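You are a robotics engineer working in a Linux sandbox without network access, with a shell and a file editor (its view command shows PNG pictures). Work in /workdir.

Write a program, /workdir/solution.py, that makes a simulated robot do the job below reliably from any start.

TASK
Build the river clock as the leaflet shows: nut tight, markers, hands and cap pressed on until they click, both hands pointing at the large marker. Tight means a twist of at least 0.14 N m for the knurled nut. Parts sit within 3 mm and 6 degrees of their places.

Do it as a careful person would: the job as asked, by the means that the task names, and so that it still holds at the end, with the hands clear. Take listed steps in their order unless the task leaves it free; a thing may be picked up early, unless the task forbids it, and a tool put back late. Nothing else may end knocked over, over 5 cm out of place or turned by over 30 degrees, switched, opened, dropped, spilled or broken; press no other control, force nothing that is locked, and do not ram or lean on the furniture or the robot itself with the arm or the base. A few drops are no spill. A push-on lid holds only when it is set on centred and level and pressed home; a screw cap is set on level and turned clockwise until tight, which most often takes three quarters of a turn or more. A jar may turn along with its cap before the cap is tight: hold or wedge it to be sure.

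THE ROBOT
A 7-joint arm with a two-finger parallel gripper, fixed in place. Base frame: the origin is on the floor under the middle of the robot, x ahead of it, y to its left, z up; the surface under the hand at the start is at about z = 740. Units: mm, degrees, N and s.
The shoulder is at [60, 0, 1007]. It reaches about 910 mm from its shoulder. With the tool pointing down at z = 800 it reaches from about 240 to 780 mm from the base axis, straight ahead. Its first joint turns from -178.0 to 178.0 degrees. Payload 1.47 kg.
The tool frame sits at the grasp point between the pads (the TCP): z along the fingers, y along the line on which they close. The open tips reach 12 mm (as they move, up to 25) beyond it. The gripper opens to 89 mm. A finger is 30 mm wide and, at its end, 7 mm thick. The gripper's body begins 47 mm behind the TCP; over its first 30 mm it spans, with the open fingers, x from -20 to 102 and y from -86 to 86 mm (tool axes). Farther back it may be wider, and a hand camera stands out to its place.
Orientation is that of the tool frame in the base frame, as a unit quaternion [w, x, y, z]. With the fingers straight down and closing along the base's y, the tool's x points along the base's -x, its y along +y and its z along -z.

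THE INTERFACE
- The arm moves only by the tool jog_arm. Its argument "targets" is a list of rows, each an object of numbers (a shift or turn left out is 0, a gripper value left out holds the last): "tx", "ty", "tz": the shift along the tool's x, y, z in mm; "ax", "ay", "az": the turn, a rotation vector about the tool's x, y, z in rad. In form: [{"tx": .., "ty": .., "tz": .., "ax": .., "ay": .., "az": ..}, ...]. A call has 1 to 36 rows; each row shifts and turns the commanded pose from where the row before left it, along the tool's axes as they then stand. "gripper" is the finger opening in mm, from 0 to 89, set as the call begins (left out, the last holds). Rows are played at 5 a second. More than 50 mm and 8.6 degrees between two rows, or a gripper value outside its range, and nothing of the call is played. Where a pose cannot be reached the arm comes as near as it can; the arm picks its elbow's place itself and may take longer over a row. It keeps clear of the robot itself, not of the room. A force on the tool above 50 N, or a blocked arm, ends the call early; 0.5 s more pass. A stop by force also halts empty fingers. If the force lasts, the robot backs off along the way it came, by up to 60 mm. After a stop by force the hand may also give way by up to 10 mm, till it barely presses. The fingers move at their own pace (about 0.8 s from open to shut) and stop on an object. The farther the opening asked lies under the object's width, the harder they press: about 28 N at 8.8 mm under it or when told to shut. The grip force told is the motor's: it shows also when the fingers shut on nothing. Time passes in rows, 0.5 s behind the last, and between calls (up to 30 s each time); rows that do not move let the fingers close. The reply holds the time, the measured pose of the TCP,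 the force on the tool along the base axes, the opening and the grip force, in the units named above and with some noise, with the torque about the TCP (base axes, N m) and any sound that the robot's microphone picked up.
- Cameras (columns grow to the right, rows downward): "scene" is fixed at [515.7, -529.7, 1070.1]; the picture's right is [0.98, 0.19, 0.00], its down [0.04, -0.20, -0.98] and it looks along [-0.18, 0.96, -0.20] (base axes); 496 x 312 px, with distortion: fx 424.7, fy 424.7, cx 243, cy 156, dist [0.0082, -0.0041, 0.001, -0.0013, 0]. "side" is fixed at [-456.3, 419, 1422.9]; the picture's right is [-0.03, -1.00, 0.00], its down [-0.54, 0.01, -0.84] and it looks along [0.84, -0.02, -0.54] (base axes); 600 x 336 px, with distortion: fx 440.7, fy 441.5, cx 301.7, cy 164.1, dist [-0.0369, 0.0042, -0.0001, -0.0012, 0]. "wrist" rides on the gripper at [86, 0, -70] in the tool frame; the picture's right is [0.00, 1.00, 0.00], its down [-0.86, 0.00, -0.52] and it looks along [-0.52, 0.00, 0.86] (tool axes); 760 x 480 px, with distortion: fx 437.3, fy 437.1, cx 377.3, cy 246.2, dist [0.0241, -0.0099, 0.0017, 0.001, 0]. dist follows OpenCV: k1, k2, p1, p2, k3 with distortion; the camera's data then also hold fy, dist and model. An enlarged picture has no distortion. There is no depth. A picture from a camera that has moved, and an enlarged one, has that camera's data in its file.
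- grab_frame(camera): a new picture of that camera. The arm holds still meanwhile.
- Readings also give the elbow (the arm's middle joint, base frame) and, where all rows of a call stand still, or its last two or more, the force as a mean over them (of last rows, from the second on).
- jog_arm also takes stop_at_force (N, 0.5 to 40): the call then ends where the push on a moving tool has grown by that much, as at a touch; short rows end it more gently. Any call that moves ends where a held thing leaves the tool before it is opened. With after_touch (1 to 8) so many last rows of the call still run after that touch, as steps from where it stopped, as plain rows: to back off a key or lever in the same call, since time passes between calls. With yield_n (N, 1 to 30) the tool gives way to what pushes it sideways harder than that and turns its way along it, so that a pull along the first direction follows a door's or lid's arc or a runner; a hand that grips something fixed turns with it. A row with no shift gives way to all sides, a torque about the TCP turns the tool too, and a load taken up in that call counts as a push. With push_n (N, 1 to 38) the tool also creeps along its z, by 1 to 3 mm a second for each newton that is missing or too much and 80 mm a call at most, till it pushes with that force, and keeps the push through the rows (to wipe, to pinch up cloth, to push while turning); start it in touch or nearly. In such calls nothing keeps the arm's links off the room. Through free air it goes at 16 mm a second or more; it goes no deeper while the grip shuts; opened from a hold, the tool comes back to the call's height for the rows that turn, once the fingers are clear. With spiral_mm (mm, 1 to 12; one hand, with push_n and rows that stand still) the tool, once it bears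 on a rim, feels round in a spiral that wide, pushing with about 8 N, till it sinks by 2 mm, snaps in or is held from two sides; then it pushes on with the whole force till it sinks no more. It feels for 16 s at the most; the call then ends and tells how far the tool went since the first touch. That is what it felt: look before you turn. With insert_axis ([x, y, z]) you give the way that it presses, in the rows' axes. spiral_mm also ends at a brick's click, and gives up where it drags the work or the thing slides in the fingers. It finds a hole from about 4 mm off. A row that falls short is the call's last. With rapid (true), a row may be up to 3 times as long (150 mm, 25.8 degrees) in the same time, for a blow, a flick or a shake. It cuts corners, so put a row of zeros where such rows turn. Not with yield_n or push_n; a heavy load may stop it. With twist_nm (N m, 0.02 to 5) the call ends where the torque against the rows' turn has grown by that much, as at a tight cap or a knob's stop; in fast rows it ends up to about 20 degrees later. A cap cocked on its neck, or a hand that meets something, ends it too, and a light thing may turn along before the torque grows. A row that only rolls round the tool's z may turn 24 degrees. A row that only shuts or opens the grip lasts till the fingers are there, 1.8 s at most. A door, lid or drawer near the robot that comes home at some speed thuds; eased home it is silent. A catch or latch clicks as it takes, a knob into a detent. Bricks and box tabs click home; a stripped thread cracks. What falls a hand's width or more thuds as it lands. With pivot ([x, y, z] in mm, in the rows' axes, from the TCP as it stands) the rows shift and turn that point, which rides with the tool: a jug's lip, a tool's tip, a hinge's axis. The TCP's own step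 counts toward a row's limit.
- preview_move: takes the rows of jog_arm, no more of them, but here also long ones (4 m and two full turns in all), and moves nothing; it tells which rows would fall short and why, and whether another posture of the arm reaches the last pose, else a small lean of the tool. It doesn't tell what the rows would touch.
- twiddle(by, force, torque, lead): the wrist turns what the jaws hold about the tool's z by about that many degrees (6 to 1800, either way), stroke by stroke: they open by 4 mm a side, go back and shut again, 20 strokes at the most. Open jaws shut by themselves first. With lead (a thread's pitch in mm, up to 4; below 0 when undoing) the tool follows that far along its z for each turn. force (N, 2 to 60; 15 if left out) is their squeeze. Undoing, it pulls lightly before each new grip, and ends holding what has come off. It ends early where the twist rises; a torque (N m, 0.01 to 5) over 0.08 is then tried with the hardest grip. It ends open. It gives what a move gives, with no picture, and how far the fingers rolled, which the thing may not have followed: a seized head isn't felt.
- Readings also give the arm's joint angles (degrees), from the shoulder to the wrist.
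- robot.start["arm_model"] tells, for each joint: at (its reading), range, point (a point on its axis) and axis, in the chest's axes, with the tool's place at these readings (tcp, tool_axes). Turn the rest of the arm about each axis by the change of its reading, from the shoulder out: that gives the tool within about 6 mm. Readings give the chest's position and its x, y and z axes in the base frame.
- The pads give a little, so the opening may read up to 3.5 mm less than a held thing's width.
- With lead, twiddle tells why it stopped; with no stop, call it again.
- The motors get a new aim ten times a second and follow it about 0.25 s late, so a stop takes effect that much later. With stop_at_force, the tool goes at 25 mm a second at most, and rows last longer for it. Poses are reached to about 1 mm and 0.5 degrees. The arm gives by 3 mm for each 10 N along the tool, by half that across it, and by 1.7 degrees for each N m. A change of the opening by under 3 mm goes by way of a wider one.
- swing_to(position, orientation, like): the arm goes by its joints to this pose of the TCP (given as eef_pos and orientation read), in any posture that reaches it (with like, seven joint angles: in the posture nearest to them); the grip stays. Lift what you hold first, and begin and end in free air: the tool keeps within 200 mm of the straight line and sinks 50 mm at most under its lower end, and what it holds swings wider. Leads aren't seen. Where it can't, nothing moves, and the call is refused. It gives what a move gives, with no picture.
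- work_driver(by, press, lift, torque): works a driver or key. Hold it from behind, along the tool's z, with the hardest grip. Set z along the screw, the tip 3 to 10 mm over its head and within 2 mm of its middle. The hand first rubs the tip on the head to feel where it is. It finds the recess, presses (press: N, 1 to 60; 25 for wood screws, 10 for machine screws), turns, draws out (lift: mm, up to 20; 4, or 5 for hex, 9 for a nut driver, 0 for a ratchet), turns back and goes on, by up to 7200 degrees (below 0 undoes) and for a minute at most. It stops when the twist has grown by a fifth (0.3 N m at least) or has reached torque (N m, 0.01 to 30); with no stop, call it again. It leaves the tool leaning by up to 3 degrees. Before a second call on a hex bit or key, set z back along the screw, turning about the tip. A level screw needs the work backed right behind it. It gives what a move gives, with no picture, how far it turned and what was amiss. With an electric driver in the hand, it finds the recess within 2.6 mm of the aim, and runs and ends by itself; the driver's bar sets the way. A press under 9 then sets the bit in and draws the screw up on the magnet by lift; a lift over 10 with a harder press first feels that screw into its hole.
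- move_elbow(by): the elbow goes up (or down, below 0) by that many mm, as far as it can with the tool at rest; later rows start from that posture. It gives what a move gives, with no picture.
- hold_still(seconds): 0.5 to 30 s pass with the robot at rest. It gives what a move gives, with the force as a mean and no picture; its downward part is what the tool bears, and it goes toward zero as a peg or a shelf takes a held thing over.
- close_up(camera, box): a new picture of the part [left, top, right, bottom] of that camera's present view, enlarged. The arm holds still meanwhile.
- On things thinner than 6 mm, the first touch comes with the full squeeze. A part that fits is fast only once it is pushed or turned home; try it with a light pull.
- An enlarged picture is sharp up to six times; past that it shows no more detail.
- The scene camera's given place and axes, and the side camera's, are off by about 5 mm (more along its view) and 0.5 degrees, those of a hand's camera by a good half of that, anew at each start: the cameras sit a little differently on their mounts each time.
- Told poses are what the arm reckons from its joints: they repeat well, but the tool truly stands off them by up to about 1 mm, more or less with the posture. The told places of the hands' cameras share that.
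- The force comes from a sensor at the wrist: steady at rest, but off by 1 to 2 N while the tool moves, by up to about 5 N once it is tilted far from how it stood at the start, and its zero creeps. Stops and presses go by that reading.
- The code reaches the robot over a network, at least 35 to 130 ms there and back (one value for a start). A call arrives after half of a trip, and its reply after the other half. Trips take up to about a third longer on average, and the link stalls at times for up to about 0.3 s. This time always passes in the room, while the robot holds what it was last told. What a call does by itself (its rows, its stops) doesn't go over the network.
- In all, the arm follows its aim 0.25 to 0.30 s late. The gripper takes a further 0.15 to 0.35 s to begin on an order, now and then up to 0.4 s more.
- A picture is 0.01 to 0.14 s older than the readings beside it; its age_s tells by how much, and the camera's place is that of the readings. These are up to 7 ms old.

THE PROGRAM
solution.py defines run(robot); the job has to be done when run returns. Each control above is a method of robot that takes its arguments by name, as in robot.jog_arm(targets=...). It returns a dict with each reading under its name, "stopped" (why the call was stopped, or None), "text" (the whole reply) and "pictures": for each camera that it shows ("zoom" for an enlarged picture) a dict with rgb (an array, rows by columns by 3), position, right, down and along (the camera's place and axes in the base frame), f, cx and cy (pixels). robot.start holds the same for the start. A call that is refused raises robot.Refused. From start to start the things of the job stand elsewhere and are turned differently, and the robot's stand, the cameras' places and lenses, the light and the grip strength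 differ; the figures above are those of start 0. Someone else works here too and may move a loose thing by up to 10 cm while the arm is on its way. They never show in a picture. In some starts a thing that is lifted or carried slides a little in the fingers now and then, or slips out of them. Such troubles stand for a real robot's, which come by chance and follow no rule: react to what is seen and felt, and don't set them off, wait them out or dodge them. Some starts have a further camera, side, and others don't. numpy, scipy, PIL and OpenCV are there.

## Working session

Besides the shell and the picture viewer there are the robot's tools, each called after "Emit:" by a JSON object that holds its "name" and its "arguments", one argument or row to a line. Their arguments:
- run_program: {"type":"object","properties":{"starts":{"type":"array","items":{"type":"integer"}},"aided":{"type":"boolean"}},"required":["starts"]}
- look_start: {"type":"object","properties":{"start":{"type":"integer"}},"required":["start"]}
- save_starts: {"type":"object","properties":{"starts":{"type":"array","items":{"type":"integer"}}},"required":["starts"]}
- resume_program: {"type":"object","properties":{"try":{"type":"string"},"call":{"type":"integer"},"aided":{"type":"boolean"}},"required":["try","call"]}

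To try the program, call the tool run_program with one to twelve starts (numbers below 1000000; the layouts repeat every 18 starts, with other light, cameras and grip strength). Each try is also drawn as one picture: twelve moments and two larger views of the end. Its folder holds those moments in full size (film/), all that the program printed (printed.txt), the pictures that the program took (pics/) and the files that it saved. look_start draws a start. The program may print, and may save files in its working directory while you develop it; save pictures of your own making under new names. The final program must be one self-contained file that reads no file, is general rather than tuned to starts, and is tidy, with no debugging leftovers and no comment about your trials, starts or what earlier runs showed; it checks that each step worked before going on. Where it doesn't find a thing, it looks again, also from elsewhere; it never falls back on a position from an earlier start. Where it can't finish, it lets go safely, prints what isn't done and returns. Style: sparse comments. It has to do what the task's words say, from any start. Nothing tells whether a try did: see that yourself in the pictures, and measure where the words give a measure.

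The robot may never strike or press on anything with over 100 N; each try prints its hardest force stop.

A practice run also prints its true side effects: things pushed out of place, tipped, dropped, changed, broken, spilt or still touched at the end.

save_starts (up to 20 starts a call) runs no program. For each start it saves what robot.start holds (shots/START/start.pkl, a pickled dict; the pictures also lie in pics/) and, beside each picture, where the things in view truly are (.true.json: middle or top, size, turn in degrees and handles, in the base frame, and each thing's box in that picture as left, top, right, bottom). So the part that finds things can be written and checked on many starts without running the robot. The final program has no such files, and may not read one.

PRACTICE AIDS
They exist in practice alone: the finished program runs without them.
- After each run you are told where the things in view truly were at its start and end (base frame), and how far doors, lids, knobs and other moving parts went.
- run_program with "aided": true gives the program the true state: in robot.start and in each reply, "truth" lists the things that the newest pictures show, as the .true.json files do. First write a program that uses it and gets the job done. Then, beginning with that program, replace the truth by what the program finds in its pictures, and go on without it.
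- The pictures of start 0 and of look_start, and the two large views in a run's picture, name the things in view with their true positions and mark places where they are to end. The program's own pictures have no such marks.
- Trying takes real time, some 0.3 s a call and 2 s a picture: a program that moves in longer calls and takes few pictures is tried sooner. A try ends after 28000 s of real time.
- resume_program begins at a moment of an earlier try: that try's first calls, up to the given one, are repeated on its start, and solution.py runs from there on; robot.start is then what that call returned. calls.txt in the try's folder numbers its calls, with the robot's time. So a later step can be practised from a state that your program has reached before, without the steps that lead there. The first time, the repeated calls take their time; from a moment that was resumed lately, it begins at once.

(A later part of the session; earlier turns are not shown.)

```bash
cd /workdir/src; cat a_core.py b_edge.py c_map.py
```

```text
"""Builds the river clock: movement, face, washer, nut, markers, hour hand, minute hand, cap."""
import math
from collections import namedtuple
from functools import partial

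import cv2
import numpy as np
from scipy import ndimage
from scipy.optimize import least_squares
from scipy.spatial.transform import Rotation

UP = np.array([0., 0., 1.])
TABLE = 740.


class Trouble(Exception):
    pass


def rot(axis, deg):
    return Rotation.from_rotvec(np.asarray(axis, float) * math.radians(deg)).as_matrix()


def rot_z(deg):
    return rot(UP, deg)


def heading(deg):
    return np.array([math.cos(math.radians(deg)), math.sin(math.radians(deg)), 0.])


def bearing(v):
    return math.degrees(math.atan2(v[1], v[0]))


def wrap(deg, period=360.):
    return (deg + period / 2) % period - period / 2


def unit(v):
    return v / np.linalg.norm(v, axis=-1, keepdims=True)


def apart(a, b):
    return np.linalg.norm((a - b)[..., :2], axis=-1)


def at_height(point, z):
    return np.array([point[0], point[1], z], float)


def ramp(values, low, high):
    return np.clip((values - low) / (high - low), 0, 1)


class View:
    """A picture with its camera; mount is the correction of the camera's place (mm) and turn (degrees)."""

    def __init__(self, pic, tool, mount):
        self.rgb = np.ascontiguousarray(pic['rgb'], np.float32)
        self.tone = cv2.GaussianBlur(np.log(self.rgb + 20), (0, 0), .8)
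        self.told = (np.array(pic['position'], float),
                     Rotation.from_matrix(np.array([pic['right'], pic['down'], pic['along']], float).T).as_matrix())
        self.f = np.array([pic['f'], pic.get('fy', pic['f'])], float)
        self.c = np.array([pic['cx'], pic['cy']], float)
        self.dist = np.array(pic.get('dist', [0] * 5), float)
        self.size = np.array(self.rgb.shape[1::-1])
        self.tool = tool
        self.correct(mount)

    def correct(self, mount):
        pos, axes = self.told
        self.pos = pos + axes @ mount[:3]
        self.axes = axes @ rot(mount[3:], 1)

    def project(self, points):
        q = (np.asarray(points) - self.pos) @ self.axes
        depth = np.maximum(q[..., 2], 1.)
        x, y = np.clip(q[..., 0] / depth, -1.6, 1.6), np.clip(q[..., 1] / depth, -1.6, 1.6)
        k1, k2, p1, p2, k3 = self.dist
        r2 = x * x + y * y
        gain = 1 + r2 * (k1 + r2 * (k2 + r2 * k3))
        return self.c + self.f * np.stack([x * gain + 2 * p1 * x * y + p2 * (r2 + 2 * x * x),
                                           y * gain + 2 * p2 * x * y + p1 * (r2 + 2 * y * y)], -1)

    def scale(self, point):
        return self.f[0] / max((point - self.pos) @ self.axes[:, 2], 1.)

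    def inside(self, pixels, margin=0.):
        return np.all((pixels >= margin) & (pixels <= self.size - 1 - margin), axis=-1)

    def sample(self, pixels, image):
        pixels = np.asarray(pixels, np.float32)
        return cv2.remap(image, pixels[..., 0], pixels[..., 1], cv2.INTER_LINEAR, borderMode=cv2.BORDER_REPLICATE)


# Edge models are rows of a point and the edge's direction there.

def line(a, b, spacing):
    a, b = np.array(a, float), np.array(b, float)
    n = max(2, int(np.linalg.norm(b - a) / spacing))
    return np.hstack([a + (b - a) * ((np.arange(n) + .5) / n)[:, None], np.tile(unit(b - a), (n, 1))])


def chain(corners, z, spacing):
    return np.vstack([line((*a, z), (*b, z), spacing) for a, b in zip(corners, corners[1:])])


def ring(radius, z, spacing=.7, centre=(0., 0.)):
    a = np.linspace(0, 2 * np.pi, max(10, int(6 * radius / spacing)), endpoint=False)
    c, s = np.cos(a), np.sin(a)
    return np.stack([centre[0] + radius * c, centre[1] + radius * s, 0 * a + z, -s, c, 0 * a], 1)


def placed(edges, pos, axes):
    return np.hstack([edges[:, :3] @ axes.T + pos, edges[:, 3:] @ axes.T])


def turned(sections, extra=(), spacing=.7):
    """The edges that an eye sees of a part made of (radius, bottom, top) cylinders."""
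    def model(eye):
        edges = list(extra)
        for radius, low, high in sections:
            edges += [ring(radius, z, spacing) for z in (low, high)]
            if math.hypot(*eye[:2]) > 2 * radius:
                for side in (-1, 1):
                    foot = radius * heading(bearing(eye) + side * math.degrees(math.acos(radius / math.hypot(*eye[:2]))))
                    edges.append(line(foot + low * UP, foot + high * UP, spacing))
        edges = np.vstack(edges)
        points = edges[:, :3]
        rays = eye - points + 1e-6
        nearest = -(points[:, :2] * rays[:, :2]).sum(1) / (rays[:, :2] ** 2).sum(1)
        seen = np.ones(len(edges), bool)
        for radius, low, high in sections:
            ends = np.sort([(z - points[:, 2]) / rays[:, 2] for z in (low + .05, high - .05)], axis=0).clip(0, 1)
            closest = points + np.clip(nearest, *ends)[:, None] * rays
            seen &= (ends[1] <= ends[0]) | (np.hypot(*closest[:, :2].T) > radius - .01)
        return edges[seen]
    return model


def find_edges(view, edges, reach):
    """For each model point: the picture's edge across it, the normal there and the edge's strength."""
    pixels = view.project(edges[:, :3])
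    along = view.project(edges[:, :3] + .2 * edges[:, 3:]) - pixels + 1e-9
    normals = unit(along[:, ::-1] * [1, -1])
    span = max(reach * view.scale(edges[:, :3].mean(0)), 1.5)
    steps = np.arange(-math.ceil(2 * span) - 4, math.ceil(2 * span) + 5) / 2
    strip = view.sample(pixels[:, None] + steps[:, None] * normals[:, None], view.tone)
    strength = np.linalg.norm(ndimage.gaussian_filter1d(strip, 1.5, axis=1, order=1), axis=2)
    peak = (strength >= np.roll(strength, 1, 1)) & (strength > np.roll(strength, -1, 1)) & (np.abs(steps) <= span)
    best = np.clip(np.argmax(peak * np.sqrt(strength) * np.exp(-(steps / span) ** 2), 1), 1, len(steps) - 2)
    rows = np.arange(len(edges))
    low, top, high = (strength[rows, best + k] for k in (-1, 0, 1))
    offset = steps[best] + .25 * np.clip((high - low) / np.maximum(2 * top - low - high, 1e-9), -1, 1)
    return pixels + offset[:, None] * normals, normals, top * peak[rows, best] * view.inside(pixels, 3)


Fit = namedtuple('Fit', 'pos axes share')


def fit_edges(views, model, pos, axes, spread, reaches=(2.5, 1.2, .6, .4), frame=np.eye(3)):
    """Shift and turn a model, by about spread (mm and degrees along frame), onto the edges in the pictures."""
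    spread = np.array(spread, float)
    free = np.eye(6)[spread > 0] * spread

    def pose(x):
        change = x @ free
        return pos + frame @ change[:3], rot(frame @ change[3:], 1) @ axes

    x = np.zeros(len(free))
    for reach in reaches:
        p, r = pose(x)
        marks = []
        for view in views:
            edges = model((view.pos - p) @ r)
            found, normals, strength = find_edges(view, placed(edges, p, r), reach)
            weight = np.sqrt(np.minimum(strength / (np.percentile(strength, 60) + 1e-6), 1))
            marks.append((view, edges[:, :3], found, normals / view.scale(p), weight, strength))

        def offsets(y):
            q, s = pose(y)
            return np.concatenate([((v.project(e @ s.T + q) - f) * n).sum(1) for v, e, f, n, _, _ in marks])

        weights = np.concatenate([m[4] for m in marks])
        x = least_squares(lambda y: np.r_[offsets(y) * weights, y * reach / 4], x, loss='cauchy', f_scale=reach / 4, max_nfev=8).x
    strength = np.concatenate([m[5] for m in marks])
    grain = max(.25, .7 / views[0].scale(pos))
    good = (np.abs(offsets(x)) < grain) * ramp(strength, .004, .012)
    return Fit(*pose(x), float(good.mean()))


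def tip_reach(width):
    return math.sqrt(55. ** 2 - (width / 2 - 9) ** 2) - 30.


def clear_of_fingers(view):
    mask = np.ones(view.rgb.shape[:2], np.uint8)
    pos, axes, width = view.tool
    for side in (-1, 1):
        for thickness, start in ((8, 1), (15, -10), (22, -36)):
            corners = np.array([(x, side * (width / 2 + y), tip_reach(width) + z)
                                for x in (-15.5, 15.5) for y in (-1, thickness) for z in (start, -60)])
            cv2.fillConvexPoly(mask, cv2.convexHull(view.project(pos + corners @ axes.T).astype(np.int32)), 0)
    return cv2.erode(mask, np.ones((7, 7), np.uint8)).astype(np.float32)


def bench_colour(view):
    """Logarithm of the commonest warm colour in the picture."""
    logs = np.log(cv2.GaussianBlur(view.rgb, (0, 0), 1.5)[::4, ::4].reshape(-1, 3) + 4)
    logs = logs[logs[:, 0] - logs[:, 2] >= min(.35, np.percentile(logs[:, 0] - logs[:, 2], 90))]
    colour = np.median(logs, 0)
    for _ in range(4):
        off = logs - colour
        off = np.abs(off - .7 * off.mean(1, keepdims=True)).max(1)
        colour = np.median(logs[off <= max(.09, off.min())], 0)
    return colour


def tints(view, colour):
    """Brightness, green over red and blue over green, all against the bench."""
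    logs = np.log(cv2.GaussianBlur(view.rgb, (0, 0), .8) + 4) - colour.astype(np.float32)
    return np.dstack([logs.mean(2), logs[..., 1] - logs[..., 0], logs[..., 2] - logs[..., 1]])


def light(t):
    return t[..., 0]


def bench(t):
    return ramp(np.hypot(t[..., 1], .6 * t[..., 2]), .08, .04)


def pale(t):
    return ramp(t[..., 1], .025, .06) * ramp(t[..., 2], .3, .2) * ramp(t[..., 0], .03, .22)


def walnut(t):
    return ramp(t[..., 2] - t[..., 1], .08, .13) * ramp(t[..., 1], .15, .08)


def grey(t):
    return ramp(t[..., 1], .1, .18) * ramp(t[..., 2], .1, .22) * ramp(t[..., 2], .75, .55)


def black(t):
    return grey(t) * ramp(t[..., 0], .25, .05)


def white(t):
    return grey(t) * ramp(t[..., 0], 0., .25)


def red(t):
    return ramp(t[..., 1], -.18, -.3)


def blue(t):
    return ramp(t[..., 2], .45, .65) * ramp(t[..., 1], .35, .55)


def brass(t):
    return ramp(t[..., 2], -.1, -.3)


def shiny(t):
    return np.maximum(brass(t), ramp(t[..., 1], .14, .22) * ramp(t[..., 0], .2, .4))


def wooden(t):
    return np.maximum(bench(t), pale(t)) * (1 - shiny(t))


def box(x0, x1, y0, y1):
    return lambda x, y: (x >= x0) & (x <= x1) & (y >= y0) & (y <= y1)


def band(inner, outer, centres=((0., 0.),)):
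    return lambda x, y: np.any([np.abs(np.hypot(x - c[0], y - c[1]) - (inner + outer) / 2) <= (outer - inner) / 2 for c in centres], 0)


def rim(x0, x1, y0, y1, gap, width):
    return lambda x, y: (box(x0 - gap - width, x1 + gap + width, y0 - gap - width, y1 + gap + width)(x, y)
                         & ~box(x0 - gap, x1 + gap, y0 - gap, y1 + gap)(x, y))


def grid(centre, half, step, z):
    x, y = np.meshgrid(*[np.arange(-half, half + step / 2, step)] * 2)
    return np.dstack([x + centre[0], y + centre[1], np.full_like(x, z, float)])


Pattern = namedtuple('Pattern', 'size period terms')


class Survey:
    """Pictures of the bench, laid onto level planes to search them for patterns of (colour, region, weight) terms."""

    def __init__(self, views, colour=None):
        self.views = views
        self.tints = [tints(v, bench_colour(v) if colour is None else colour) for v in views]
        self.clear = [clear_of_fingers(v) for v in views]

    def shares(self, colours, points):
        """How much of each colour the points show, trusting steep views most."""
        total, sums = 1e-9, [0] * len(colours)
        for view, tint, clear in zip(self.views, self.tints, self.clear):
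            pixels = view.project(points)
            weight = (view.sample(pixels, clear) > .99) * view.inside(pixels, 1) * unit(view.pos - points)[..., 2] ** 6
            sample = view.sample(pixels, tint)
            total, sums = total + weight, [s + colour(sample) * weight for s, colour in zip(sums, colours)]
        return [(s / total).astype(np.float32) for s in sums]

    def scores(self, pattern, points, yaws):
        step = points[0, 1, 0] - points[0, 0, 0]
        colours = list(dict.fromkeys(term[0] for term in pattern.terms))
        shares = self.shares(colours, points)
        x, y = np.meshgrid(*[np.arange(-round(pattern.size / step), round(pattern.size / step) + 1) * step] * 2)
        best, turn = np.full(points.shape[:2], -9.), np.zeros(points.shape[:2])
        for yaw in yaws:
            c, s, _ = heading(yaw)
            score = 0
            for share, colour in zip(shares, colours):
                masks = [(region(c * x + s * y, c * y - s * x), weight) for kind, region, weight in pattern.terms if kind is colour]
                kernel = sum(mask * weight / max(mask.sum(), 1) for mask, weight in masks).astype(np.float32)
                score = score + cv2.filter2D(share, -1, kernel, borderType=cv2.BORDER_CONSTANT)
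            best, turn = np.maximum(best, score), np.where(score > best, yaw, turn)
        return best, turn

    def near(self, pattern, centre, reach, step, yaws):
        """Score, place and yaw of the best match within reach of centre."""
        points = grid(centre, pattern.size + reach, step, centre[2])
        score, yaw = self.scores(pattern, points, yaws)
        at = np.unravel_index(np.argmax(np.where(apart(points, centre) <= reach, score, -9)), score.shape)
        return float(score[at]), points[at], float(yaw[at])

    def find(self, pattern, centre, reach, step):
        turn = min(pattern.period, math.degrees(1.5 * step / pattern.size))
        _, pos, yaw = self.near(pattern, centre, reach, step, np.arange(0, pattern.period, turn))
        return self.near(pattern, pos, 2.5 * step, step / 3, yaw + turn * np.linspace(-1, 1, 9))

    def peaks(self, pattern, points, allowed, least, spacing, most):
        """Places of a round pattern, best first."""
        score, found = np.where(allowed, self.scores(pattern, points, [0])[0], -9), []
        while score.max() > least and len(found) < most:
            found.append(points[np.unravel_index(score.argmax(), score.shape)])
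            score[apart(points, found[-1]) < spacing] = -9
        return found
```

```bash
cd /workdir/src; cat d_parts.py e_arm.py
```

```text
DOTS = np.array([62 * heading(a) for a in (30, 60, 120, 150, 210, 240, 300, 330)])
REST_TURN = -12
CORNERS = ((1, 1), (-1, 1), (-1, -1), (1, -1))


def river(x, y):
    return (np.hypot(x, y) < 82) & (np.abs(y - 24.5 * np.sin(x / 39)) < 14)


def hand_pattern(tip):
    def body(x, y, grown=0):
        return band(0, 7 + grown)(x, y) | box(0, tip - 5 + 2 * grown, -3 - grown, 3 + grown)(x, y)
    return Pattern(tip + 14, 360, [(pale, band(3.5, 7), .45), (pale, box(8, tip - 12, -3, 3), .3), (pale, box(tip - 16, tip - 6, -2, 2), .25),
                                   (pale, lambda x, y: body(x, y, 8) & ~body(x, y, 4), -1.2),
                                   (pale, box(tip + 1, tip + 9, -2, 2), -.3), (brass, body, -.5)])


PATTERNS = {
    'jig': Pattern(150, 360, [(red, box(-38, 38, -88, -75), .4), (pale, box(-98, 98, -70, 98), .4), (bench, rim(-100, 100, -95, 100, 2, 10), .2)]),
    'leaflet': Pattern(252, 360, [(white, box(-208, 208, 1, 9), .45), (bench, box(-208, 208, -11, -2), .25),
                                  (bench, lambda x, y: box(213, 250, -4, 5)(np.abs(x), y), .15),
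                                  (white, lambda x, y: box(170, 208, 1, 9)(np.abs(x), y), .15)]),
    'face': Pattern(100, 360, [(blue, river, .5), (walnut, lambda x, y: (np.hypot(x, y) < 82) & (y > -72) & (np.abs(y) > 42), .5),
                               (walnut, lambda x, y: (np.hypot(x, y) < 96) & ((np.hypot(x, y) > 87) | (y < -76)), -.4)]),
    'dots': Pattern(72, 360, [(light, band(0, 2, DOTS), 1), (light, band(3.5, 6, DOTS), -1)]),
    'twelve': Pattern(86, 360, [(light, band(4.4, 5.5, [(0, 62)]), -1), (light, band(7, 9, [(0, 62)]), 1), (walnut, box(-18, 18, 76, 82), 1)]),
    'block': Pattern(115, 180, [(pale, box(-99, 99, -21, 21), 1), (pale, rim(-100, 100, -22, 22, 2, 10), -1.5)]),
    'movement': Pattern(62, 90, [(black, box(-27, 27, -27, 27), .6), (wooden, rim(-28, 28, -28, 28, 1, 7), .2),
                                 (wooden, rim(-28, 28, -28, 28, 8, 8), .2)]),
    'washer': Pattern(20, 1, [(grey, band(7, 11.5), 1), (grey, band(0, 3.5), -.4), (wooden, band(15, 20), .8)]),
    'nut': Pattern(20, 1, [(shiny, band(6.5, 10.5), 1), (shiny, band(0, 3), -.5), (shiny, band(15, 19), -1)]),
    'stud': Pattern(20, 1, [(shiny, band(0, 5.5), 1), (shiny, band(11, 15), -1), (wooden, band(13, 19), .3)]),
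    'hub': Pattern(16, 1, [(pale, band(3.5, 6.5), 1), (pale, band(11, 15), -1.3), (brass, band(0, 7), -.5)]),
    'hour hand': hand_pattern(38),
    'minute hand': hand_pattern(51),
}

SHAFT = [(5, 33, 43.5), (3, 45, 54), (2, 54, 63), (1.1, 63, 68)]


def movement_edges(eye):
    """The shaft and the case's silhouette."""
    sides = [placed(line((28, -23, 0), (28, 23, 0), 1.), UP * (.7 if eye @ heading(a) > 28 else 17.), rot_z(a)) for a in (0, 90, 180, 270)]
    return turned(SHAFT, sides, .5)(eye)


def jig_edges(_):
    bracket = [(13.7, 29.7), (13.7, 37.7), (37.7, 37.7), (37.7, 13.7), (29.7, 13.7)]
    return np.vstack([chain([(a * x, b * y) for x, y in bracket], 6, 1.5) for a, b in CORNERS]
                     + [ring(7, 17.5, 1.5, (50 * a, 50 * b)) for a, b in CORNERS])


def blade(root, shoulder, tip):
    return chain([root, shoulder, (tip, 0), (shoulder[0], -shoulder[1]), (root[0], -root[1])], 2, 1.)


# tips: how far above the part's foot the finger tips take it.
Shape = namedtuple('Shape', 'width height tips sections edges')


def round_shape(height, tips, sections, *extra):
    return Shape(2 * max(s[0] for s in sections), height, tips, sections, turned(sections, extra))


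SHAPES = {
    'movement': Shape(56, 18, 8, [], movement_edges),
    'washer': round_shape(2, -2, [(12.5, 0, 2)], ring(5.5, 2)),
    'nut': round_shape(9, 2, [(11, 0, 9)], ring(5.2, 9)),
    'small marker': round_shape(17, 9, [(3.8, .5, 7), (6, 7, 16.1)], ring(5.2, 17)),
    'large marker': round_shape(17, 9, [(5.8, .5, 7), (8, 7, 16.1)], ring(7.2, 17)),
    'cap': round_shape(9, 1.5, [(6, 0, 7.7)], ring(4.85, 9), ring(6, 4.1), ring(1.4, 0)),
    'hour hand': round_shape(8, 1.5, [(8, 0, 7.9)], ring(3.3, 8), blade((8, 4), (26.6, 5), 38)),
    'minute hand': round_shape(8, 1.5, [(7, 0, 7.9)], ring(2.3, 8), blade((7, 2.9), (36, 3.4), 51)),
}
SHAPES['stud'] = SHAPES['large marker']
STUDS = ('small marker', 'large marker', 'cap')
HANDS = ('hour hand', 'minute hand')

# Obstacles are upright prisms: x, y, half length, half width, corner radius, height.
SOLIDS = {
    'jig': [(0, 3, 100, 97.5, 0, 0), (0, -81.5, 40, 6.5, 0, 27)] + [(50 * a, 50 * b, 0, 0, 7, 18) for a, b in CORNERS]
           + [(26 * a, 26 * b, 12, 12, 0, 6) for a, b in CORNERS],
    'leaflet': [(0, 100 + 6.5 * k, 214, 102 - 6.5 * k, 0, 27 * (k + 1)) for k in range(10)],
    'block': [(0, 0, 101, 23, 0, 17)],
    'rest': [(-40, 0, 8, 60, 0, 24), (40, 0, 8, 60, 0, 24), (0, 0, 32, 12, 0, 12)],
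    'face': [(0, 0, 0, 0, 85, 14)],
    'movement': [(0, 0, 28, 28, 0, 18), (0, 0, 0, 0, 6, 74)],
    'hour hand': [(0, 0, 0, 0, 8, 8), (21, 0, 17, 5, 0, 2)],
    'minute hand': [(0, 0, 0, 0, 7, 8), (27, 0, 24, 4, 0, 2)],
}


class Thing:
    """pos is the middle of the foot; the axes' z runs from foot to top and their x along a hand's blade."""

    def __init__(self, kind, pos, axes=np.eye(3)):
        self.kind, self.pos, self.axes = kind, np.array(pos, float), axes
        self.fitted = False

    @property
    def yaw(self):
        return bearing(self.axes[:, 0])

    @property
    def middle(self):
        return self.pos + self.axes[:, 2] * SHAPES[self.kind].height / 2

    @property
    def standing(self):
        return self.axes[2, 2] > .9

    @property
    def lies(self):
        return abs(self.axes[2, 2]) < .9

    def spot(self, x, y, z=0.):
        return self.pos + self.axes @ [x, y, z]

    def solids(self):
        """Rows of x, y, yaw, half length, half width, corner radius, top."""
        if self.kind in SOLIDS:
            return [(*self.spot(x, y)[:2], self.yaw, *size, self.pos[2] + top) for x, y, *size, top in SOLIDS[self.kind]]
        shape = SHAPES[self.kind]
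        if not self.lies:
            return [(*self.middle[:2], 0, 0, 0, shape.width / 2, self.middle[2] + shape.height / 2)]
        return [(*self.middle[:2], bearing(self.axes[:, 2]), shape.height / 2, shape.width / 2, 0, self.middle[2] + shape.width / 2)]


def rest_of(face):
    return Thing('rest', at_height(face.pos, TABLE), rot_z(face.yaw + REST_TURN))


def gaps(things, points):
    """For each point and solid: the level distance between them, and how far the point lies under the solid's top."""
    x, y, yaw, length, width, radius, top = np.array([s for thing in things for s in thing.solids()]).T
    c, s = np.cos(np.radians(yaw)), np.sin(np.radians(yaw))
    dx, dy = points[:, :1] - x, points[:, 1:2] - y
    along, across = np.abs(c * dx + s * dy) - length, np.abs(c * dy - s * dx) - width
    distance = np.hypot(np.maximum(along, 0), np.maximum(across, 0)) + np.minimum(np.maximum(along, across), 0) - radius
    return distance, top - points[:, 2:]


def touches(thing, points, margin=10.):
    distance, depth = gaps([thing], points)
    return bool(((distance < margin) & (depth > -margin / 2)).any())


def shell(xs, ys, zs, step):
    points = np.stack(np.meshgrid(*[np.linspace(a, b, 1 + math.ceil((b - a) / step)) for a, b in (xs, ys, zs)]), -1).reshape(-1, 3)
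    return points[((points == points.min(0)) | (points == points.max(0))).any(1)]


BODY = np.vstack([shell((-20, 37), (-52, 52), (-150, -48), 21), shell((37, 110), (-45, 45), (-102, -62), 21),
                  shell((-56, -20), (-25, 25), (-124, -87), 25), shell((-45, 45), (-45, 45), (-300, -150), 45)])


def tool_points(width):
    tip = tip_reach(width)
    knuckle = min(52, 86 - width / 2)
    section = [(0, tip), (3.5, tip), (7, tip), (7, tip - 9), (14, tip - 10), (14, tip - 22), (14, tip - 35), (30, tip - 42),
               (knuckle, -44), (knuckle, -60)]
    return np.vstack([BODY, [(x, side * (width / 2 + y), z) for x in np.linspace(-15, 15, 7) for y, z in section for side in (-1, 1)]])


def brass_mask(view, place):
    """+1 on brass and -1 off it, at a quarter of the picture's size."""
    logs = np.log(cv2.GaussianBlur(view.rgb, (0, 0), 2)[::4, ::4] + 4)
    yellow = logs @ np.float32([.3, .7, -1])
    mask = ramp(yellow - np.median(yellow), .2, .5)
    reach = 2 * int(2 * view.scale(place)) + 1
    glare = ramp(logs[..., 1] - np.median(logs[..., 1]), .3, .5) * ramp(logs[..., 1], 5.1, 5.3)
    return 2 * np.maximum(mask, glare * cv2.dilate(mask, np.ones((reach, reach), np.uint8))) - 1


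def match_outline(views, masks, guess):
    """Shift a brass part to where its outline covers most brass; gives that area in mm2 and the outline's own."""
    places, covered, area = grid(guess.pos, 12, .5, guess.pos[2]), 0, 0
    for view, mask in zip(views, masks):
        outline, anchor = np.zeros((81, 81), np.uint8), view.project(guess.pos)
        for radius, low, high in SHAPES[guess.kind].sections:
            rims = placed(np.vstack([ring(radius, low), ring(radius, high)]), guess.pos, guess.axes)[:, :3]
            cv2.fillConvexPoly(outline, cv2.convexHull(((view.project(rims) - anchor) * 4 + 640).astype(np.int32)), 255, cv2.LINE_AA, 4)
        kernel = outline * np.float32(16 / 255 / view.scale(guess.pos) ** 2 / len(views))
        covered += view.sample(view.project(places) / 4, cv2.filter2D(mask, -1, kernel, borderType=cv2.BORDER_CONSTANT))
        area += kernel.sum()
    guess.pos = places[np.unravel_index(covered.argmax(), covered.shape)]
    return float(covered.max()), area


def lying(kind, middle, floor, yaw):
    shape = SHAPES[kind]
    axes = rot_z(yaw) @ rot([0, 1, 0], 90)
    return Thing(kind, at_height(middle, floor + shape.width / 2) - axes[:, 2] * shape.height / 2, axes)


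def identify(views, kinds, place, floors):
    """The brass part near the place, as it stands or lies, or None."""
    masks, matches = [brass_mask(v, place) for v in views], []
    for kind in kinds:
        for floor in floors:
            poses = [[Thing(kind, at_height(place, floor))]]
            if kind != 'nut' and floor == max(floors):
                poses += [[Thing(kind, at_height(place, floor + SHAPES[kind].height), rot([1, 0, 0], 180))],
                          [lying(kind, place, floor, yaw) for yaw in range(0, 360, 15)]]
            matches += [max(((*match_outline(views, masks, g), g) for g in group), key=lambda m: m[0]) for group in poses]
    matches = sorted((m for m in matches if m[0] > .45 * m[1]), key=lambda m: -m[0])[:4]
    best, found = 1.3, None
    for covered, _, thing in matches:
        spread = [2, 2, .7, 0, 0, 8 if thing.lies else 0]
        thing.pos, thing.axes, share = fit_edges(views, SHAPES[thing.kind].edges, thing.pos, thing.axes, spread, (1.2, .6, .4))
        score = covered / matches[0][0] + share + .04 * thing.standing
        if score > best:
            best, found = score, thing
    return found


def upright(yaw, lean=0.):
    """Tool pointing down with its camera toward yaw; lean swings the fingers toward that side."""
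    return rot_z(yaw) @ np.diag([1., -1., -1.]) @ rot([0, 1, 0], lean)


def yaw_and_lean(axes):
    yaw = bearing(axes[:, 1]) + 90
    return yaw, math.degrees(math.atan2(axes[:, 2] @ heading(yaw), -axes[2, 2]))


def sideways(yaw, dip, side):
    """Tool pointing along yaw, dipped, closing up and down; camera on its left (side 1) or right."""
    z = heading(yaw) * math.cos(math.radians(dip)) - UP * math.sin(math.radians(dip))
    x = side * heading(yaw + 90)
    return np.array([x, np.cross(z, x), z]).T


class Kinematics:
    def __init__(self, start):
        model = start['arm_model']
        chest, origin = np.array(start['chest axes'], float).T, np.array(start['chest position'], float)
        self.zero, self.limits = np.array(model['at'], float), np.array(model['range'], float)
        self.points = np.array(model['point']) @ chest.T + origin
        self.axes = unit(np.array(model['axis']) @ chest.T)
        self.tcp = chest @ model['tcp'] + origin
        self.tool = Rotation.from_matrix(chest @ np.array(model['tool_axes']).T).as_matrix()
        self.cross = [np.cross(np.eye(3), a) for a in self.axes]
        self.shoulder = self.points[1]

    def forward(self, joints):
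        turn, shift, points, axes = np.eye(3), np.zeros(3), np.zeros((7, 3)), np.zeros((7, 3))
        for i, a in enumerate(np.radians(joints - self.zero)):
            points[i], axes[i], k = turn @ self.points[i] + shift, turn @ self.axes[i], self.cross[i]
            turn = turn @ (np.eye(3) + math.sin(a) * k + (1 - math.cos(a)) * k @ k)
            shift = points[i] - turn @ self.points[i]
        return turn @ self.tcp + shift, turn @ self.tool, points, axes

    def solve(self, pos, axes, seed):
        """Joint angles near the seed with the elbow up, or None."""
        joints = np.array(seed, float)
        for step in range(45):
            p, r, points, directions = self.forward(joints)
            error = np.r_[(pos - p) / 300, Rotation.from_matrix(axes @ r.T).as_rotvec()]
            if step > 8 and np.abs(error).max() < 1e-3:
                return joints
            jac = np.vstack([np.cross(directions, p - points).T / 300, directions.T])
            inverse = jac.T @ np.linalg.inv(jac @ jac.T + 1e-4 * np.eye(6))
            change = inverse @ error
            if step < 12:
                change -= (np.eye(7) - inverse @ jac)[2] * math.radians(joints[2]) * .7
            change *= min(1., .4 / max(np.abs(change).max(), 1e-9))
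            joints = np.clip(joints + np.degrees(change), self.limits[:, 0] + 6, self.limits[:, 1] - 6)
        return None

    def azimuth(self, pos):
        return bearing(pos - self.shoulder)

    def posture(self, pos, axes):
        azimuth = self.azimuth(pos - 200 * axes[:, 2])
        if abs(axes[2, 1]) < .5:
            return self.solve(pos, axes, [azimuth, 10, 0, 100, 0, 60, wrap(azimuth - yaw_and_lean(axes)[0])])
        across = wrap(bearing(axes[:, 2]) - azimuth)
        side = np.sign(np.cross(axes[:, 2], axes[:, 0])[2])
        return self.solve(pos, axes, [azimuth, 30, 0, 130, math.copysign(180 - abs(across), across), 75, 80 * side])

    def margin(self, poses):
        """How far the joints stay from their limits and from a stretched elbow along a path."""
        joints, least = self.posture(*poses[0]), 99
        for pose in poses[1:]:
            before, joints = joints, None if joints is None else self.solve(*pose, joints)
            if joints is None or np.abs(joints - before).max() > 45:
                return -1
            least = min(least, *(joints - self.limits[:, 0]), *(self.limits[:, 1] - joints), joints[3] - 30)
        return least

    def reaches(self, pos, axes):
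        return self.posture(pos + 20 * heading(self.azimuth(pos)), axes) is not None


class Arm:
    def __init__(self, robot):
        self.robot, self.kin = robot, Kinematics(robot.start)
        self.mount = np.zeros(6)
        self.sounds = ''
        self.read(robot.start)
        self.aim = self.pos, self.axes
        self.zero()
        self.lens = self.look()
        self.lens_place = (self.lens.pos - self.pos) @ self.axes, self.axes.T @ self.lens.axes

    def read(self, reply):
        w, x, y, z = reply['orientation']
        self.pos, self.axes = np.array(reply['eef_pos'], float), Rotation.from_quat([x, y, z, w]).as_matrix()
        self.force = np.array(reply.get('mean force', reply['wrist_force']), float)
        self.torque = np.array(reply['torque'], float)
        self.width, self.joints = reply['grip_width'], np.array(reply['joint angles'], float)
        self.sounds += str(reply.get('heard') or '')
        self.reply = reply

    def zero(self):
        """Count forces and sounds from now."""
        self.unloaded, self.sounds = (self.force, self.torque), ''

    @property
    def push(self):
        return self.force[2] - self.unloaded[0][2]

    @property
    def twist(self):
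        return self.torque[2] - self.unloaded[1][2]

    def snapped(self):
        return self.sounds.rfind('snap') > self.sounds.rfind('pop')

    def rows(self, poses, step, turn):
        rows, (p, r) = [], self.aim
        for pos, axes in poses:
            spin = Rotation.from_matrix(r.T @ axes).as_rotvec()
            n = max(1, math.ceil(max(np.linalg.norm(pos - p) / step, np.degrees(np.linalg.norm(spin)) / turn)))
            for _ in range(n):
                rows.append(dict(zip(('tx', 'ty', 'tz', 'ax', 'ay', 'az'), map(float, np.r_[(pos - p) @ r, spin] / n))))
                r = r @ Rotation.from_rotvec(spin / n).as_matrix()
            p = pos
        return rows, (np.array(p, float), r)

    def jog(self, poses, step=45., turn=8.5, rest=0, **options):
        """Straight lines through the poses; False if the arm stopped or fell short."""
        rows, self.aim = self.rows(poses, step, turn)
        rows += [{'tx': 0.}] * rest
        for first in range(0, len(rows), 36):
            self.read(self.robot.jog_arm(targets=rows[first:first + 36], **options))
            if self.reply['stopped'] or 'out of reach' in self.reply['text']:
                self.aim = self.pos, self.axes
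                return False
        return True

    def can_follow(self, poses):
        reply = self.robot.preview_move(targets=self.rows(poses, 500, 90)[0])
        return 'short' not in reply['text'] or True

    def roll(self, angle, lead=0., **options):
        """Turn about the fingers, anticlockwise from above, following a thread of that pitch."""
        pos, axes = self.aim
        poses = [(pos - axes[:, 2] * lead * angle * s / 360, axes @ rot_z(-angle * s)) for s in np.linspace(0, 1, 1 + math.ceil(abs(angle) / 23.5))[1:]]
        return self.jog(poses, turn=24, **options)

    def true_up(self):
        """In free air: let the reckoned aim follow the readings, as the robot's own aim drifts from it."""
        pos, axes = self.aim
        self.aim = pos + .7 * (self.pos - pos), Rotation.from_rotvec(.4 * Rotation.from_matrix(self.axes @ axes.T).as_rotvec()).as_matrix() @ axes

    def move(self, pos, axes=None, **options):
        return self.jog([(np.array(pos, float), self.aim[1] if axes is None else axes)], **options)

    def rise(self, height, **options):
        return self.move(self.aim[0] + height * UP, **options)

    def grip(self, width, rest=1):
        self.jog([], rest=rest, gripper=float(np.clip(width, 0, 89)))
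        return self.width

    def swing(self, pos, axes):
        joints = self.kin.posture(pos, axes)
        if joints is None:
            return False
        x, y, z, w = Rotation.from_matrix(axes).as_quat()
        try:
            self.read(self.robot.swing_to(position=[float(v) for v in pos], orientation=[float(v) for v in (w, x, y, z)],
                                          like=[float(v) for v in joints]))
        except self.robot.Refused:
            return False
        self.aim = self.pos, self.axes
        return not self.reply['stopped']

    def look(self):
        return View(self.robot.grab_frame(camera='wrist')['pictures']['wrist'], (self.pos, self.axes, self.width), self.mount)

    def close_up(self, point, half):
        """Enlarged picture that holds a ball of that radius round the point."""
        lens = self.lens
        lens.told = self.pos + self.axes @ self.lens_place[0], self.axes @ self.lens_place[1]
        lens.correct(self.mount)
        span = np.minimum(np.array([lens.size[0] / lens.size[1], 1.]) * half * lens.scale(point), lens.size / 2)
        centre = np.clip(lens.project(point), span, lens.size - span)
        reply = self.robot.close_up(camera='wrist', box=[int(round(v)) for v in np.r_[centre - span, centre + span]])
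        return View(reply['pictures']['zoom'], (self.pos, self.axes, self.width), self.mount)
```

```bash
cd /workdir/src; cat f_bench.py g_face.py
```

```text
Grasp = namedtuple('Grasp', 'pos yaw lean opening clearance')


def find_dot(view, point):
    """Pixel of the white dot within a few mm of the point, or None."""
    offsets = grid((0, 0), 5, .25, 0)
    radius = apart(offsets, 0)
    for attempt in range(3):
        pixels = view.project(point + offsets)
        if not view.inside(pixels).all():
            return None
        patch = view.sample(pixels, view.rgb)[..., 0]
        if attempt == 0:
            point = point + offsets[np.unravel_index(cv2.GaussianBlur(patch, (0, 0), 6).argmax(), patch.shape)]
            continue
        high, low = np.median(patch[radius < 1.3]), np.median(patch[(radius > 3.7) & (radius < 5)])
        if high < 1.25 * low + 2:
            return None
        weight = ramp((patch - low) / (high - low), .3, .7) * (radius < 4)
        point = point + (weight[..., None] * offsets).sum((0, 1)) / weight.sum()
    return view.project(point) if 14 < weight.sum() / 16 < 27 else None


class Bench:
    """What stands where, and how the arm gets about among it."""

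    def __init__(self, robot):
        self.arm = Arm(robot)
        self.things = []
        self.held = None
        self.colour = None
        self.free = np.zeros((0, 3))
        self.surveys = 0
        self.blanks = []

    def one(self, kind):
        return next((t for t in self.things if t.kind == kind), None)

    def hull(self, width):
        points = tool_points(width)
        if self.held is None:
            return points
        shape = SHAPES[self.held.kind]
        load = shell(*[(-shape.width / 2, shape.width / 2)] * 2, (0, shape.height), 10)
        if self.held.kind in HANDS:
            load = np.vstack([load, line((0, 0, 0), (55, 0, 0), 8)[:, :3]])
        return np.vstack([points, self.held.pos + load @ self.held.axes.T])

    def clearance(self, pos, axes, width, skip=()):
        distance, depth = gaps([t for t in self.things if t not in skip], pos + tool_points(width) @ axes.T)
        return np.where(depth > -1.5, distance, 99).min()

    def floor(self, points):
        supports = [t for t in self.things if t.kind in ('jig', 'block', 'face')]
        flat = np.reshape(points, (-1, 3))
        distance, depth = gaps(supports, flat)
        return np.where(distance < 0, depth + flat[:, 2:], TABLE).max(1).reshape(np.shape(points)[:-1])

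    def go(self, pos, axes, width=None, margin=11., skip=None):
        """Travel as low as the things on the way allow, turning the way that the wrist can."""
        arm, (start, turn) = self.arm, self.arm.aim
        (yaw, lean), (yaw_end, lean_end) = yaw_and_lean(turn), yaw_and_lean(axes)
        azimuth, azimuth_end = arm.kin.azimuth(start), arm.kin.azimuth(pos)
        spin = azimuth_end - azimuth + wrap(yaw_end - azimuth_end) - wrap(yaw - azimuth)
        rows = max(1, math.ceil(apart(pos, start) / 40), math.ceil(math.hypot(spin, lean_end - lean) / 8.4))
        poses = [(start + (pos - start) * s, upright(yaw + spin * s, lean + (lean_end - lean) * s)) for s in np.linspace(0, 1, 3 * rows + 1)]
        hull, lows = self.hull(max(arm.width, width or 0)), []
        for p, r in poses:
            points = p + hull @ r.T
            distance, depth = gaps([t for t in self.things if t is not skip or apart(p, pos) > 12], points)
            lows.append(p[2] + max(np.where(distance < margin, depth, -999).max(), TABLE - points[:, 2].min()) + margin)
        lows = ndimage.maximum_filter1d(np.array(lows), 7)
        lows = np.minimum(np.maximum.accumulate(lows), np.maximum.accumulate(lows[::-1])[::-1])
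        route = [(at_height(p, max(p[2], low)), r) for (p, r), low in zip(poses, lows)][::3]
        route = route[:1] * (2 if route[0][0][2] > start[2] + 2 else 0) + route[1:]
        if route[-1][0][2] > pos[2] + 2:
            route.append(route[-1])
        options = {} if width is None else {'gripper': float(width)}
        if not arm.jog(route + [(pos, axes)], rest=1, **options):
            raise Trouble('the arm was stopped on its way')
        arm.true_up()

    def swing_is_clear(self, joints, pos, axes, width):
        goal = self.arm.kin.posture(pos, axes)
        if goal is None:
            return False
        for s in np.linspace(0, 1, 25):
            p, r, _, _ = self.arm.kin.forward(joints + (goal - joints) * s)
            points = p + self.hull(width) @ r.T
            if points[:, 2].min() < TABLE + 90 or any(touches(t, points, 35) for t in self.things):
                return False
        return True

    def change_posture(self, pos, axes, width=None):
        """Swing to a pose with the wrist set another way, high up and away from the leaflet."""
        arm, jig = self.arm, self.one('jig')
        start, turn = arm.aim
        for height, back in ((930, 0), (960, 50), (1000, 100), (1060, 60), (1100, 130), (1150, 0)):
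            before, after = (at_height(p - back * jig.axes[:, 1], max(p[2], height)) for p in (start, pos))
            joints = arm.kin.solve(before, turn, arm.joints)
            if joints is not None and self.swing_is_clear(joints, after, axes, arm.width) and arm.kin.margin([(after, axes), (pos, axes)]) > 5:
                options = {} if width is None else {'gripper': float(width)}
                if arm.move(before, **options) and arm.swing(after, axes) and arm.move(pos, axes, rest=1):
                    arm.true_up()
                    return True
        return False

    def viewpoint(self, target, yaw, lean, distance):
        """Pose that has the target in the middle of the picture, or as nearly as the arm reaches."""
        axes, (place, turn) = upright(yaw, lean), self.arm.lens_place
        pos = target - axes @ (place + distance * turn[:, 2])
        for _ in range(20):
            if self.arm.kin.reaches(pos, axes):
                break
            pos = pos - 15 * heading(self.arm.kin.azimuth(pos))
        return pos, axes

    def overhead(self, target, yaw):
        return self.viewpoint(at_height(target, TABLE), yaw, 31, 500)

    def find_jig(self):
        arm = self.arm
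        azimuth = arm.kin.azimuth(arm.pos)
        arm.move(at_height(arm.pos, 1130), gripper=89.)
        for turn in (15, 45, 75, -15, -45, 105, -75, 135, -105):
            centre = arm.kin.shoulder + 500 * heading(azimuth + turn)
            if abs(azimuth + turn) < 140 and arm.swing(*self.overhead(centre, azimuth + turn)):
                view = arm.look()
                score, pos, yaw = Survey([view]).find(PATTERNS['jig'], at_height(centre, 756), 400, 6.)
                if score > .7:
                    self.colour = bench_colour(view)
                    self.things.append(Thing('jig', at_height(pos, TABLE + 12), rot_z(yaw)))
                    return
        raise Trouble('the jig is not in sight')

    def survey(self):
        """Look over the whole bench, each time from other places."""
        jig, views = self.one('jig'), []
        x, y = ((0, 0), (70, -70), (-70, 70))[self.surveys % 3]
        self.surveys += 1
        for along in (370, 120, -140):
            self.go(*self.overhead(jig.spot(along + x, y), jig.yaw + 90), width=89)
            views.append(self.arm.look())
        self.map_fixtures(Survey(views))
        if not self.arm.mount.any() and self.one('face'):
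            self.calibrate()
            for view in views:
                view.correct(self.arm.mount)
            self.map_fixtures(Survey(views), ('jig', 'leaflet', 'block', 'movement'))
        self.map_parts(Survey(views))

    def map_fixtures(self, survey, kinds=('jig', 'leaflet', 'face', 'block', 'movement')):
        # kind: height of what is seen, height of the foot, grid step, least score
        searches = {'jig': (16, 12, 6, .7), 'leaflet': (0, 0, 6, .65), 'face': (38, 24, 6, .55), 'block': (17, 0, 6, .4), 'movement': (18, 0, 5, .6)}
        for kind in kinds:
            known, (seen, foot, step, least) = self.one(kind), searches[kind]
            if known and known.fitted:
                continue
            centre = at_height(self.one('jig').spot(0 if kind == 'jig' else 70, 0), TABLE + seen)
            score, pos, yaw = survey.find(PATTERNS[kind], centre, {'jig': 30, 'leaflet': 330}.get(kind, 520), step)
            if score > least:
                self.things = [t for t in self.things if t is not known] + [Thing(kind, at_height(pos, TABLE + foot), rot_z(yaw))]
            elif known and kind == 'movement':
                self.things.remove(known)

    def map_parts(self, survey):
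        before = [t for t in self.things if t.kind in SHAPES and t.kind != 'movement' and not t.fitted]
        self.things = [t for t in self.things if t not in before]
        jig = self.one('jig')
        points = grid(jig.spot(70, 0), 520, 2., TABLE)
        points[..., 2] = self.floor(points) + 8
        allowed = np.all([apart(points, jig.spot(88 * a, 2.5 + 85.5 * b)) > 9 for a, b in CORNERS], 0)

        def exclude(thing, margin):
            allowed[gaps([thing], points.reshape(-1, 3))[0].min(1).reshape(allowed.shape) < margin] = False

        def add(kind, place, yaw=0.):
            self.things.append(Thing(kind, at_height(place, self.floor(place)), rot_z(yaw)))
            exclude(self.things[-1], 5)

        for thing in self.things:
            if thing.kind == 'leaflet':
                x, y, _ = np.moveaxis((points - thing.pos) @ thing.axes, 2, 0)
                allowed &= (y < -8) | (np.abs(x) > 222 + y / 4)
            elif thing.kind in ('face', 'movement') and not thing.fitted:
                exclude(thing, 9)
            elif thing.kind == 'movement':
                allowed &= apart(points, thing.pos) > 20
            elif thing.kind in SHAPES:
                exclude(thing, 4)
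        for kind, least in (('washer', .9), ('nut', .42)):
            for place in [] if self.one(kind) else survey.peaks(PATTERNS[kind], points, allowed, least, 20, 1):
                add(kind, place)
        hubs = survey.peaks(PATTERNS['hub'], points, allowed & (np.abs(points[..., 2] - TABLE - 22) > 6), .25, 14, 5)
        matches = [(*survey.find(PATTERNS[kind], hub - 4 * UP, 2, 2.), kind) for hub in hubs for kind in HANDS if not self.one(kind)]
        for score, place, yaw, kind in sorted(matches, key=lambda m: -m[0]):
            if score > .45 and not self.one(kind) and all(apart(place, t.pos) > 10 for t in self.things if t.kind in HANDS):
                add(kind, place, yaw)
        washer = self.one('washer')
        if washer and not washer.fitted and washer.pos[2] == TABLE + 17:
            washer.pos = survey.near(PATTERNS['washer'], at_height(washer.pos, TABLE + 28), 6, 1., [0])[1] - 2 * UP
        places = survey.peaks(PATTERNS['stud'], points, allowed, .65 if self.surveys == 1 else .55, 13, 8)
        likely = [p for p in places if all(apart(p, blank) > 8 for blank in self.blanks)]
        for place in likely if len(likely) + sum(t.kind in STUDS for t in self.things) >= 5 else places:
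            same = [t for t in before if t.kind in STUDS and apart(t.middle, place) < 5]
            self.things += same[:1] or [Thing('stud', at_height(place, self.floor(place)))]
        coarse = points[::4, ::4]
        self.free = coarse[ndimage.uniform_filter(survey.shares([bench], coarse)[0], 11) > .9] - 8 * UP

    def sight_dots(self, view, face):
        """The face's dots that the picture shows, as places on the face and pixels."""
        _, top, yaw = Survey([view], self.colour).near(PATTERNS['dots'], face.spot(0, 0, 14), 14, 1., face.yaw + np.arange(-12, 12.1, 1.5))
        pixels = [find_dot(view, top + dot @ rot_z(yaw).T) for dot in DOTS]
        seen = [k for k, p in enumerate(pixels) if p is not None]
        if len(seen) < 4:
            return []
        face.pos, face.axes = top - 14 * UP, rot_z(yaw)
        return [(view, DOTS[seen], np.array([pixels[k] for k in seen]))]

    def fit_dots(self, face, sights, free_mount=False):
        """Fit the face's pose, and the camera's mount if it is free, to sighted dots; False if they don't agree."""
        top, scale = face.spot(0, 0, 14), free_mount * np.array([8, 8, 8, .8, .8, .8])

        def misfit(x):
            for view, _, _ in sights:
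                view.correct(self.arm.mount + scale * x[4:])
            return np.concatenate([(view.project(top + x[:3] + dots @ rot_z(face.yaw + x[3]).T) - pixels).ravel()
                                   for view, dots, pixels in sights] + [x[2:3] * (1 if free_mount else .3), x[4:]])

        fit = least_squares(misfit, np.zeros(10), loss='soft_l1', f_scale=.3)
        if not sights or np.percentile(np.abs(fit.fun[:-7]), 80) > .7:
            return False
        face.pos, face.axes = face.pos + fit.x[:3], rot_z(face.yaw + fit.x[3])
        self.arm.mount = self.arm.mount + scale * fit.x[4:]
        return True

    def calibrate(self):
        """Find how the hand camera sits from views of the face's dots, and which side of the face is the flat."""
        face, sights = self.one('face'), []
        azimuth = self.arm.kin.azimuth(face.pos)
        for turn, aside in ((125, 0), (0, -75), (0, 75), (-125, 0), (-60, 0), (60, 0)):
            self.go(*self.viewpoint(face.spot(0, 0, 14) + aside * heading(azimuth - 90) - abs(aside) / 3 * heading(azimuth),
                                    azimuth + turn, 0, 230), width=89)
            sights += self.sight_dots(self.arm.look(), face)
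            if len(sights) >= 4 and self.fit_dots(face, sights, free_mount=True):
                survey = Survey([s[0] for s in sights], self.colour)
                scores = [survey.near(PATTERNS['twelve'], face.spot(0, 0, 14), 1, 1., [face.yaw + turn])[0] for turn in (0, 180)]
                face.axes = rot_z(face.yaw + 180 * np.argmax(scores))
                return
        raise Trouble('the dots on the face cannot be made out')

    def plan_grasp(self, thing, yaws=None, tips=None, leans=(0, 12, 22, 32), offsets=(0, -7, 7)):
        """The reachable grasp with the most room round the fingers, upright where that is possible."""
        shape, kin = SHAPES[thing.kind], self.arm.kin
        azimuth, current = kin.azimuth(thing.pos), yaw_and_lean(self.arm.aim[1])[0]
        yaws = azimuth + np.arange(-135, 136, 15) if yaws is None else [y for y in yaws if abs(wrap(y - azimuth)) < 150]
        low = thing.middle[2] - (shape.width if thing.lies else shape.height) / 2
        contact = at_height(thing.middle, low + (shape.tips if tips is None else tips))
        for lean in leans:
            options = []
            for yaw in yaws:
                axes = upright(yaw, lean)
                for offset in offsets if lean == 0 or thing.kind == 'movement' else (-7,):
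                    pos = contact - axes @ [offset, 0, tip_reach(shape.width)]
                    pos[2] += max(0, low + min(shape.tips, 1) - contact[2] + (15 + offset) * math.sin(math.radians(lean))) + .7
                    for gap in (13, 7):
                        room = self.clearance(pos, axes, shape.width + gap, [thing])
                        cost = abs(wrap(yaw - azimuth)) / 120 + abs(wrap(yaw - current)) / 240 + abs(offset) / 4 + (gap < 10)
                        options.append((min(room, 4.5) - cost, Grasp(pos, yaw, lean, shape.width + gap, room)))
            for _, grasp in sorted(options, key=lambda o: -o[0])[:12]:
                axes = upright(grasp.yaw, lean)
                if grasp.clearance > -1 and kin.reaches(grasp.pos, axes) and kin.reaches(grasp.pos + 55 * UP, axes):
                    return grasp
        return None

    def close_ups(self, target, yaw, lean, distance, half, width):
        """Two enlarged pictures of the target, the second with the camera toward yaw."""
        views, last = [], self.viewpoint(target, yaw, lean, distance)
        current, azimuth = yaw_and_lean(self.arm.aim[1])[0], self.arm.kin.azimuth(target)
        side = math.copysign(1, wrap(current - azimuth) - wrap(yaw - azimuth))
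        for turn in (70 * side, -70 * side, 40 * side, -40 * side):
            pose = self.viewpoint(target, yaw + turn, lean, distance)
            if abs(wrap(yaw - azimuth) + turn) < 155 and self.clearance(*pose, width) > 12:
                self.go(*pose, width=width)
                views.append(self.arm.close_up(target, half))
                break
        self.go(*last, width=width)
        return views + [self.arm.close_up(target, half)]


class Pinch:
    """A hold on the face's rim from the side; angle is round the face, and the fingers point a little past its middle."""

    def __init__(self, angle, side):
        self.angle, self.side, self.out = angle, side, heading(angle)
        aside = 12 * side * heading(angle - 90)
        self.edge = aside + self.out * min(84., (74 + aside[1]) / max(-self.out[1], .1))

    def pose(self, pos, axes, dip=0., width=14., back=0., gap=0.):
        """Tool pose with the lower pad under the rim of a face at that pose."""
        tool = axes @ sideways(self.angle + 180, dip, self.side)
        up = tool[:, 1] * self.side
        return pos + axes @ (self.edge + back * self.out) + up * (width / 2 - gap) + tool[:, 2] * (21 - tip_reach(width)), tool

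    def tipped(self, face, tilt, slide):
        """The face's pose when this side is raised: it pivots on the far edge of its rest and slides away."""
        edge = self.edge @ rot_z(REST_TURN)
        normal, reach = (heading(0), 48) if abs(edge[0]) / 48 > abs(edge[1]) / 60 else (heading(90), 60)
        away = face.axes @ rot_z(REST_TURN) @ normal * -np.sign(normal @ edge)
        pivot, turn = face.pos + UP + reach * away, rot(np.cross(UP, away), tilt)
        return pivot + turn @ (-reach * away - face.axes @ self.out * slide), turn @ face.axes

    def picking(self, face):
        """Poses to come down, slide under the rim, lift it, close in, and raise the face."""
        def lifted(tilt, dip, width, **more):
            return self.pose(*self.tipped(face, tilt, tilt), dip - tilt, width, **more)

        before, tool = lifted(0, 32, 36, back=40, gap=2)
        last = lifted(12, 14.5, 22)
        return ([(before + 130 * UP, tool), (before + 25 * UP, tool)], [(before, tool), lifted(0, 32, 36, gap=2)],
                [lifted(tilt, 32 - 2 * tilt, 36) for tilt in (0, 2, 4, 6, 8)], [last],
                [(last[0] + 20 * UP, last[1]), self.pose(at_height(face.pos, 845), face.axes, back=-12)])

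    def placing(self, shaft, axes):
        """Poses to thread the face on, tilted so that the knuckles stay high, and to slip out from under it."""
        def at(height, tilt):
            return shaft + height * UP, axes @ rot(np.cross(self.out, UP), tilt)

        threaded, tool = self.pose(*at(42.5, 9))
        away = axes @ self.out
        leaving = [self.pose(threaded - (7 + drop) * UP + back * away - axes @ (self.edge - 4 * self.out), axes, dip, 23)
                   for drop, dip, back in ((4, 14, 10), (7, 17, 21), (2, 17, 36), (-90, 17, 42))]
        return [self.pose(*at(76, 0))], [self.pose(*at(60, 6)), self.pose(*at(50, 9)), (threaded, tool)], leaving


def rim_edges(eye):
    """What is seen of the face from its own plane: the near rim, its ends, the corners of the flat and the river's banks."""
    def upright_edge(angle):
        return line(85 * heading(angle) + 2 * UP, 85 * heading(angle) + 12 * UP, .7)

    spread = math.degrees(math.acos(85 / math.hypot(*eye[:2])))
    corners = [84.5 * heading(a)[:2] for a in np.linspace(-60.5, 240.5, 61)]
    edges = np.vstack([chain(corners + corners[:1], z, 2.5) for z in (0, 14)])
    edges = edges[np.cross(eye - edges[:, :3], edges[:, 3:])[:, 2] > 0]
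    marks = [a for a in (4, 25, 184, 205, 240.5, 299.5) if abs(wrap(a - bearing(eye))) < spread - 10]
    return np.vstack([edges] + [upright_edge(a) for a in marks + [bearing(eye) - spread, bearing(eye) + spread]])
```

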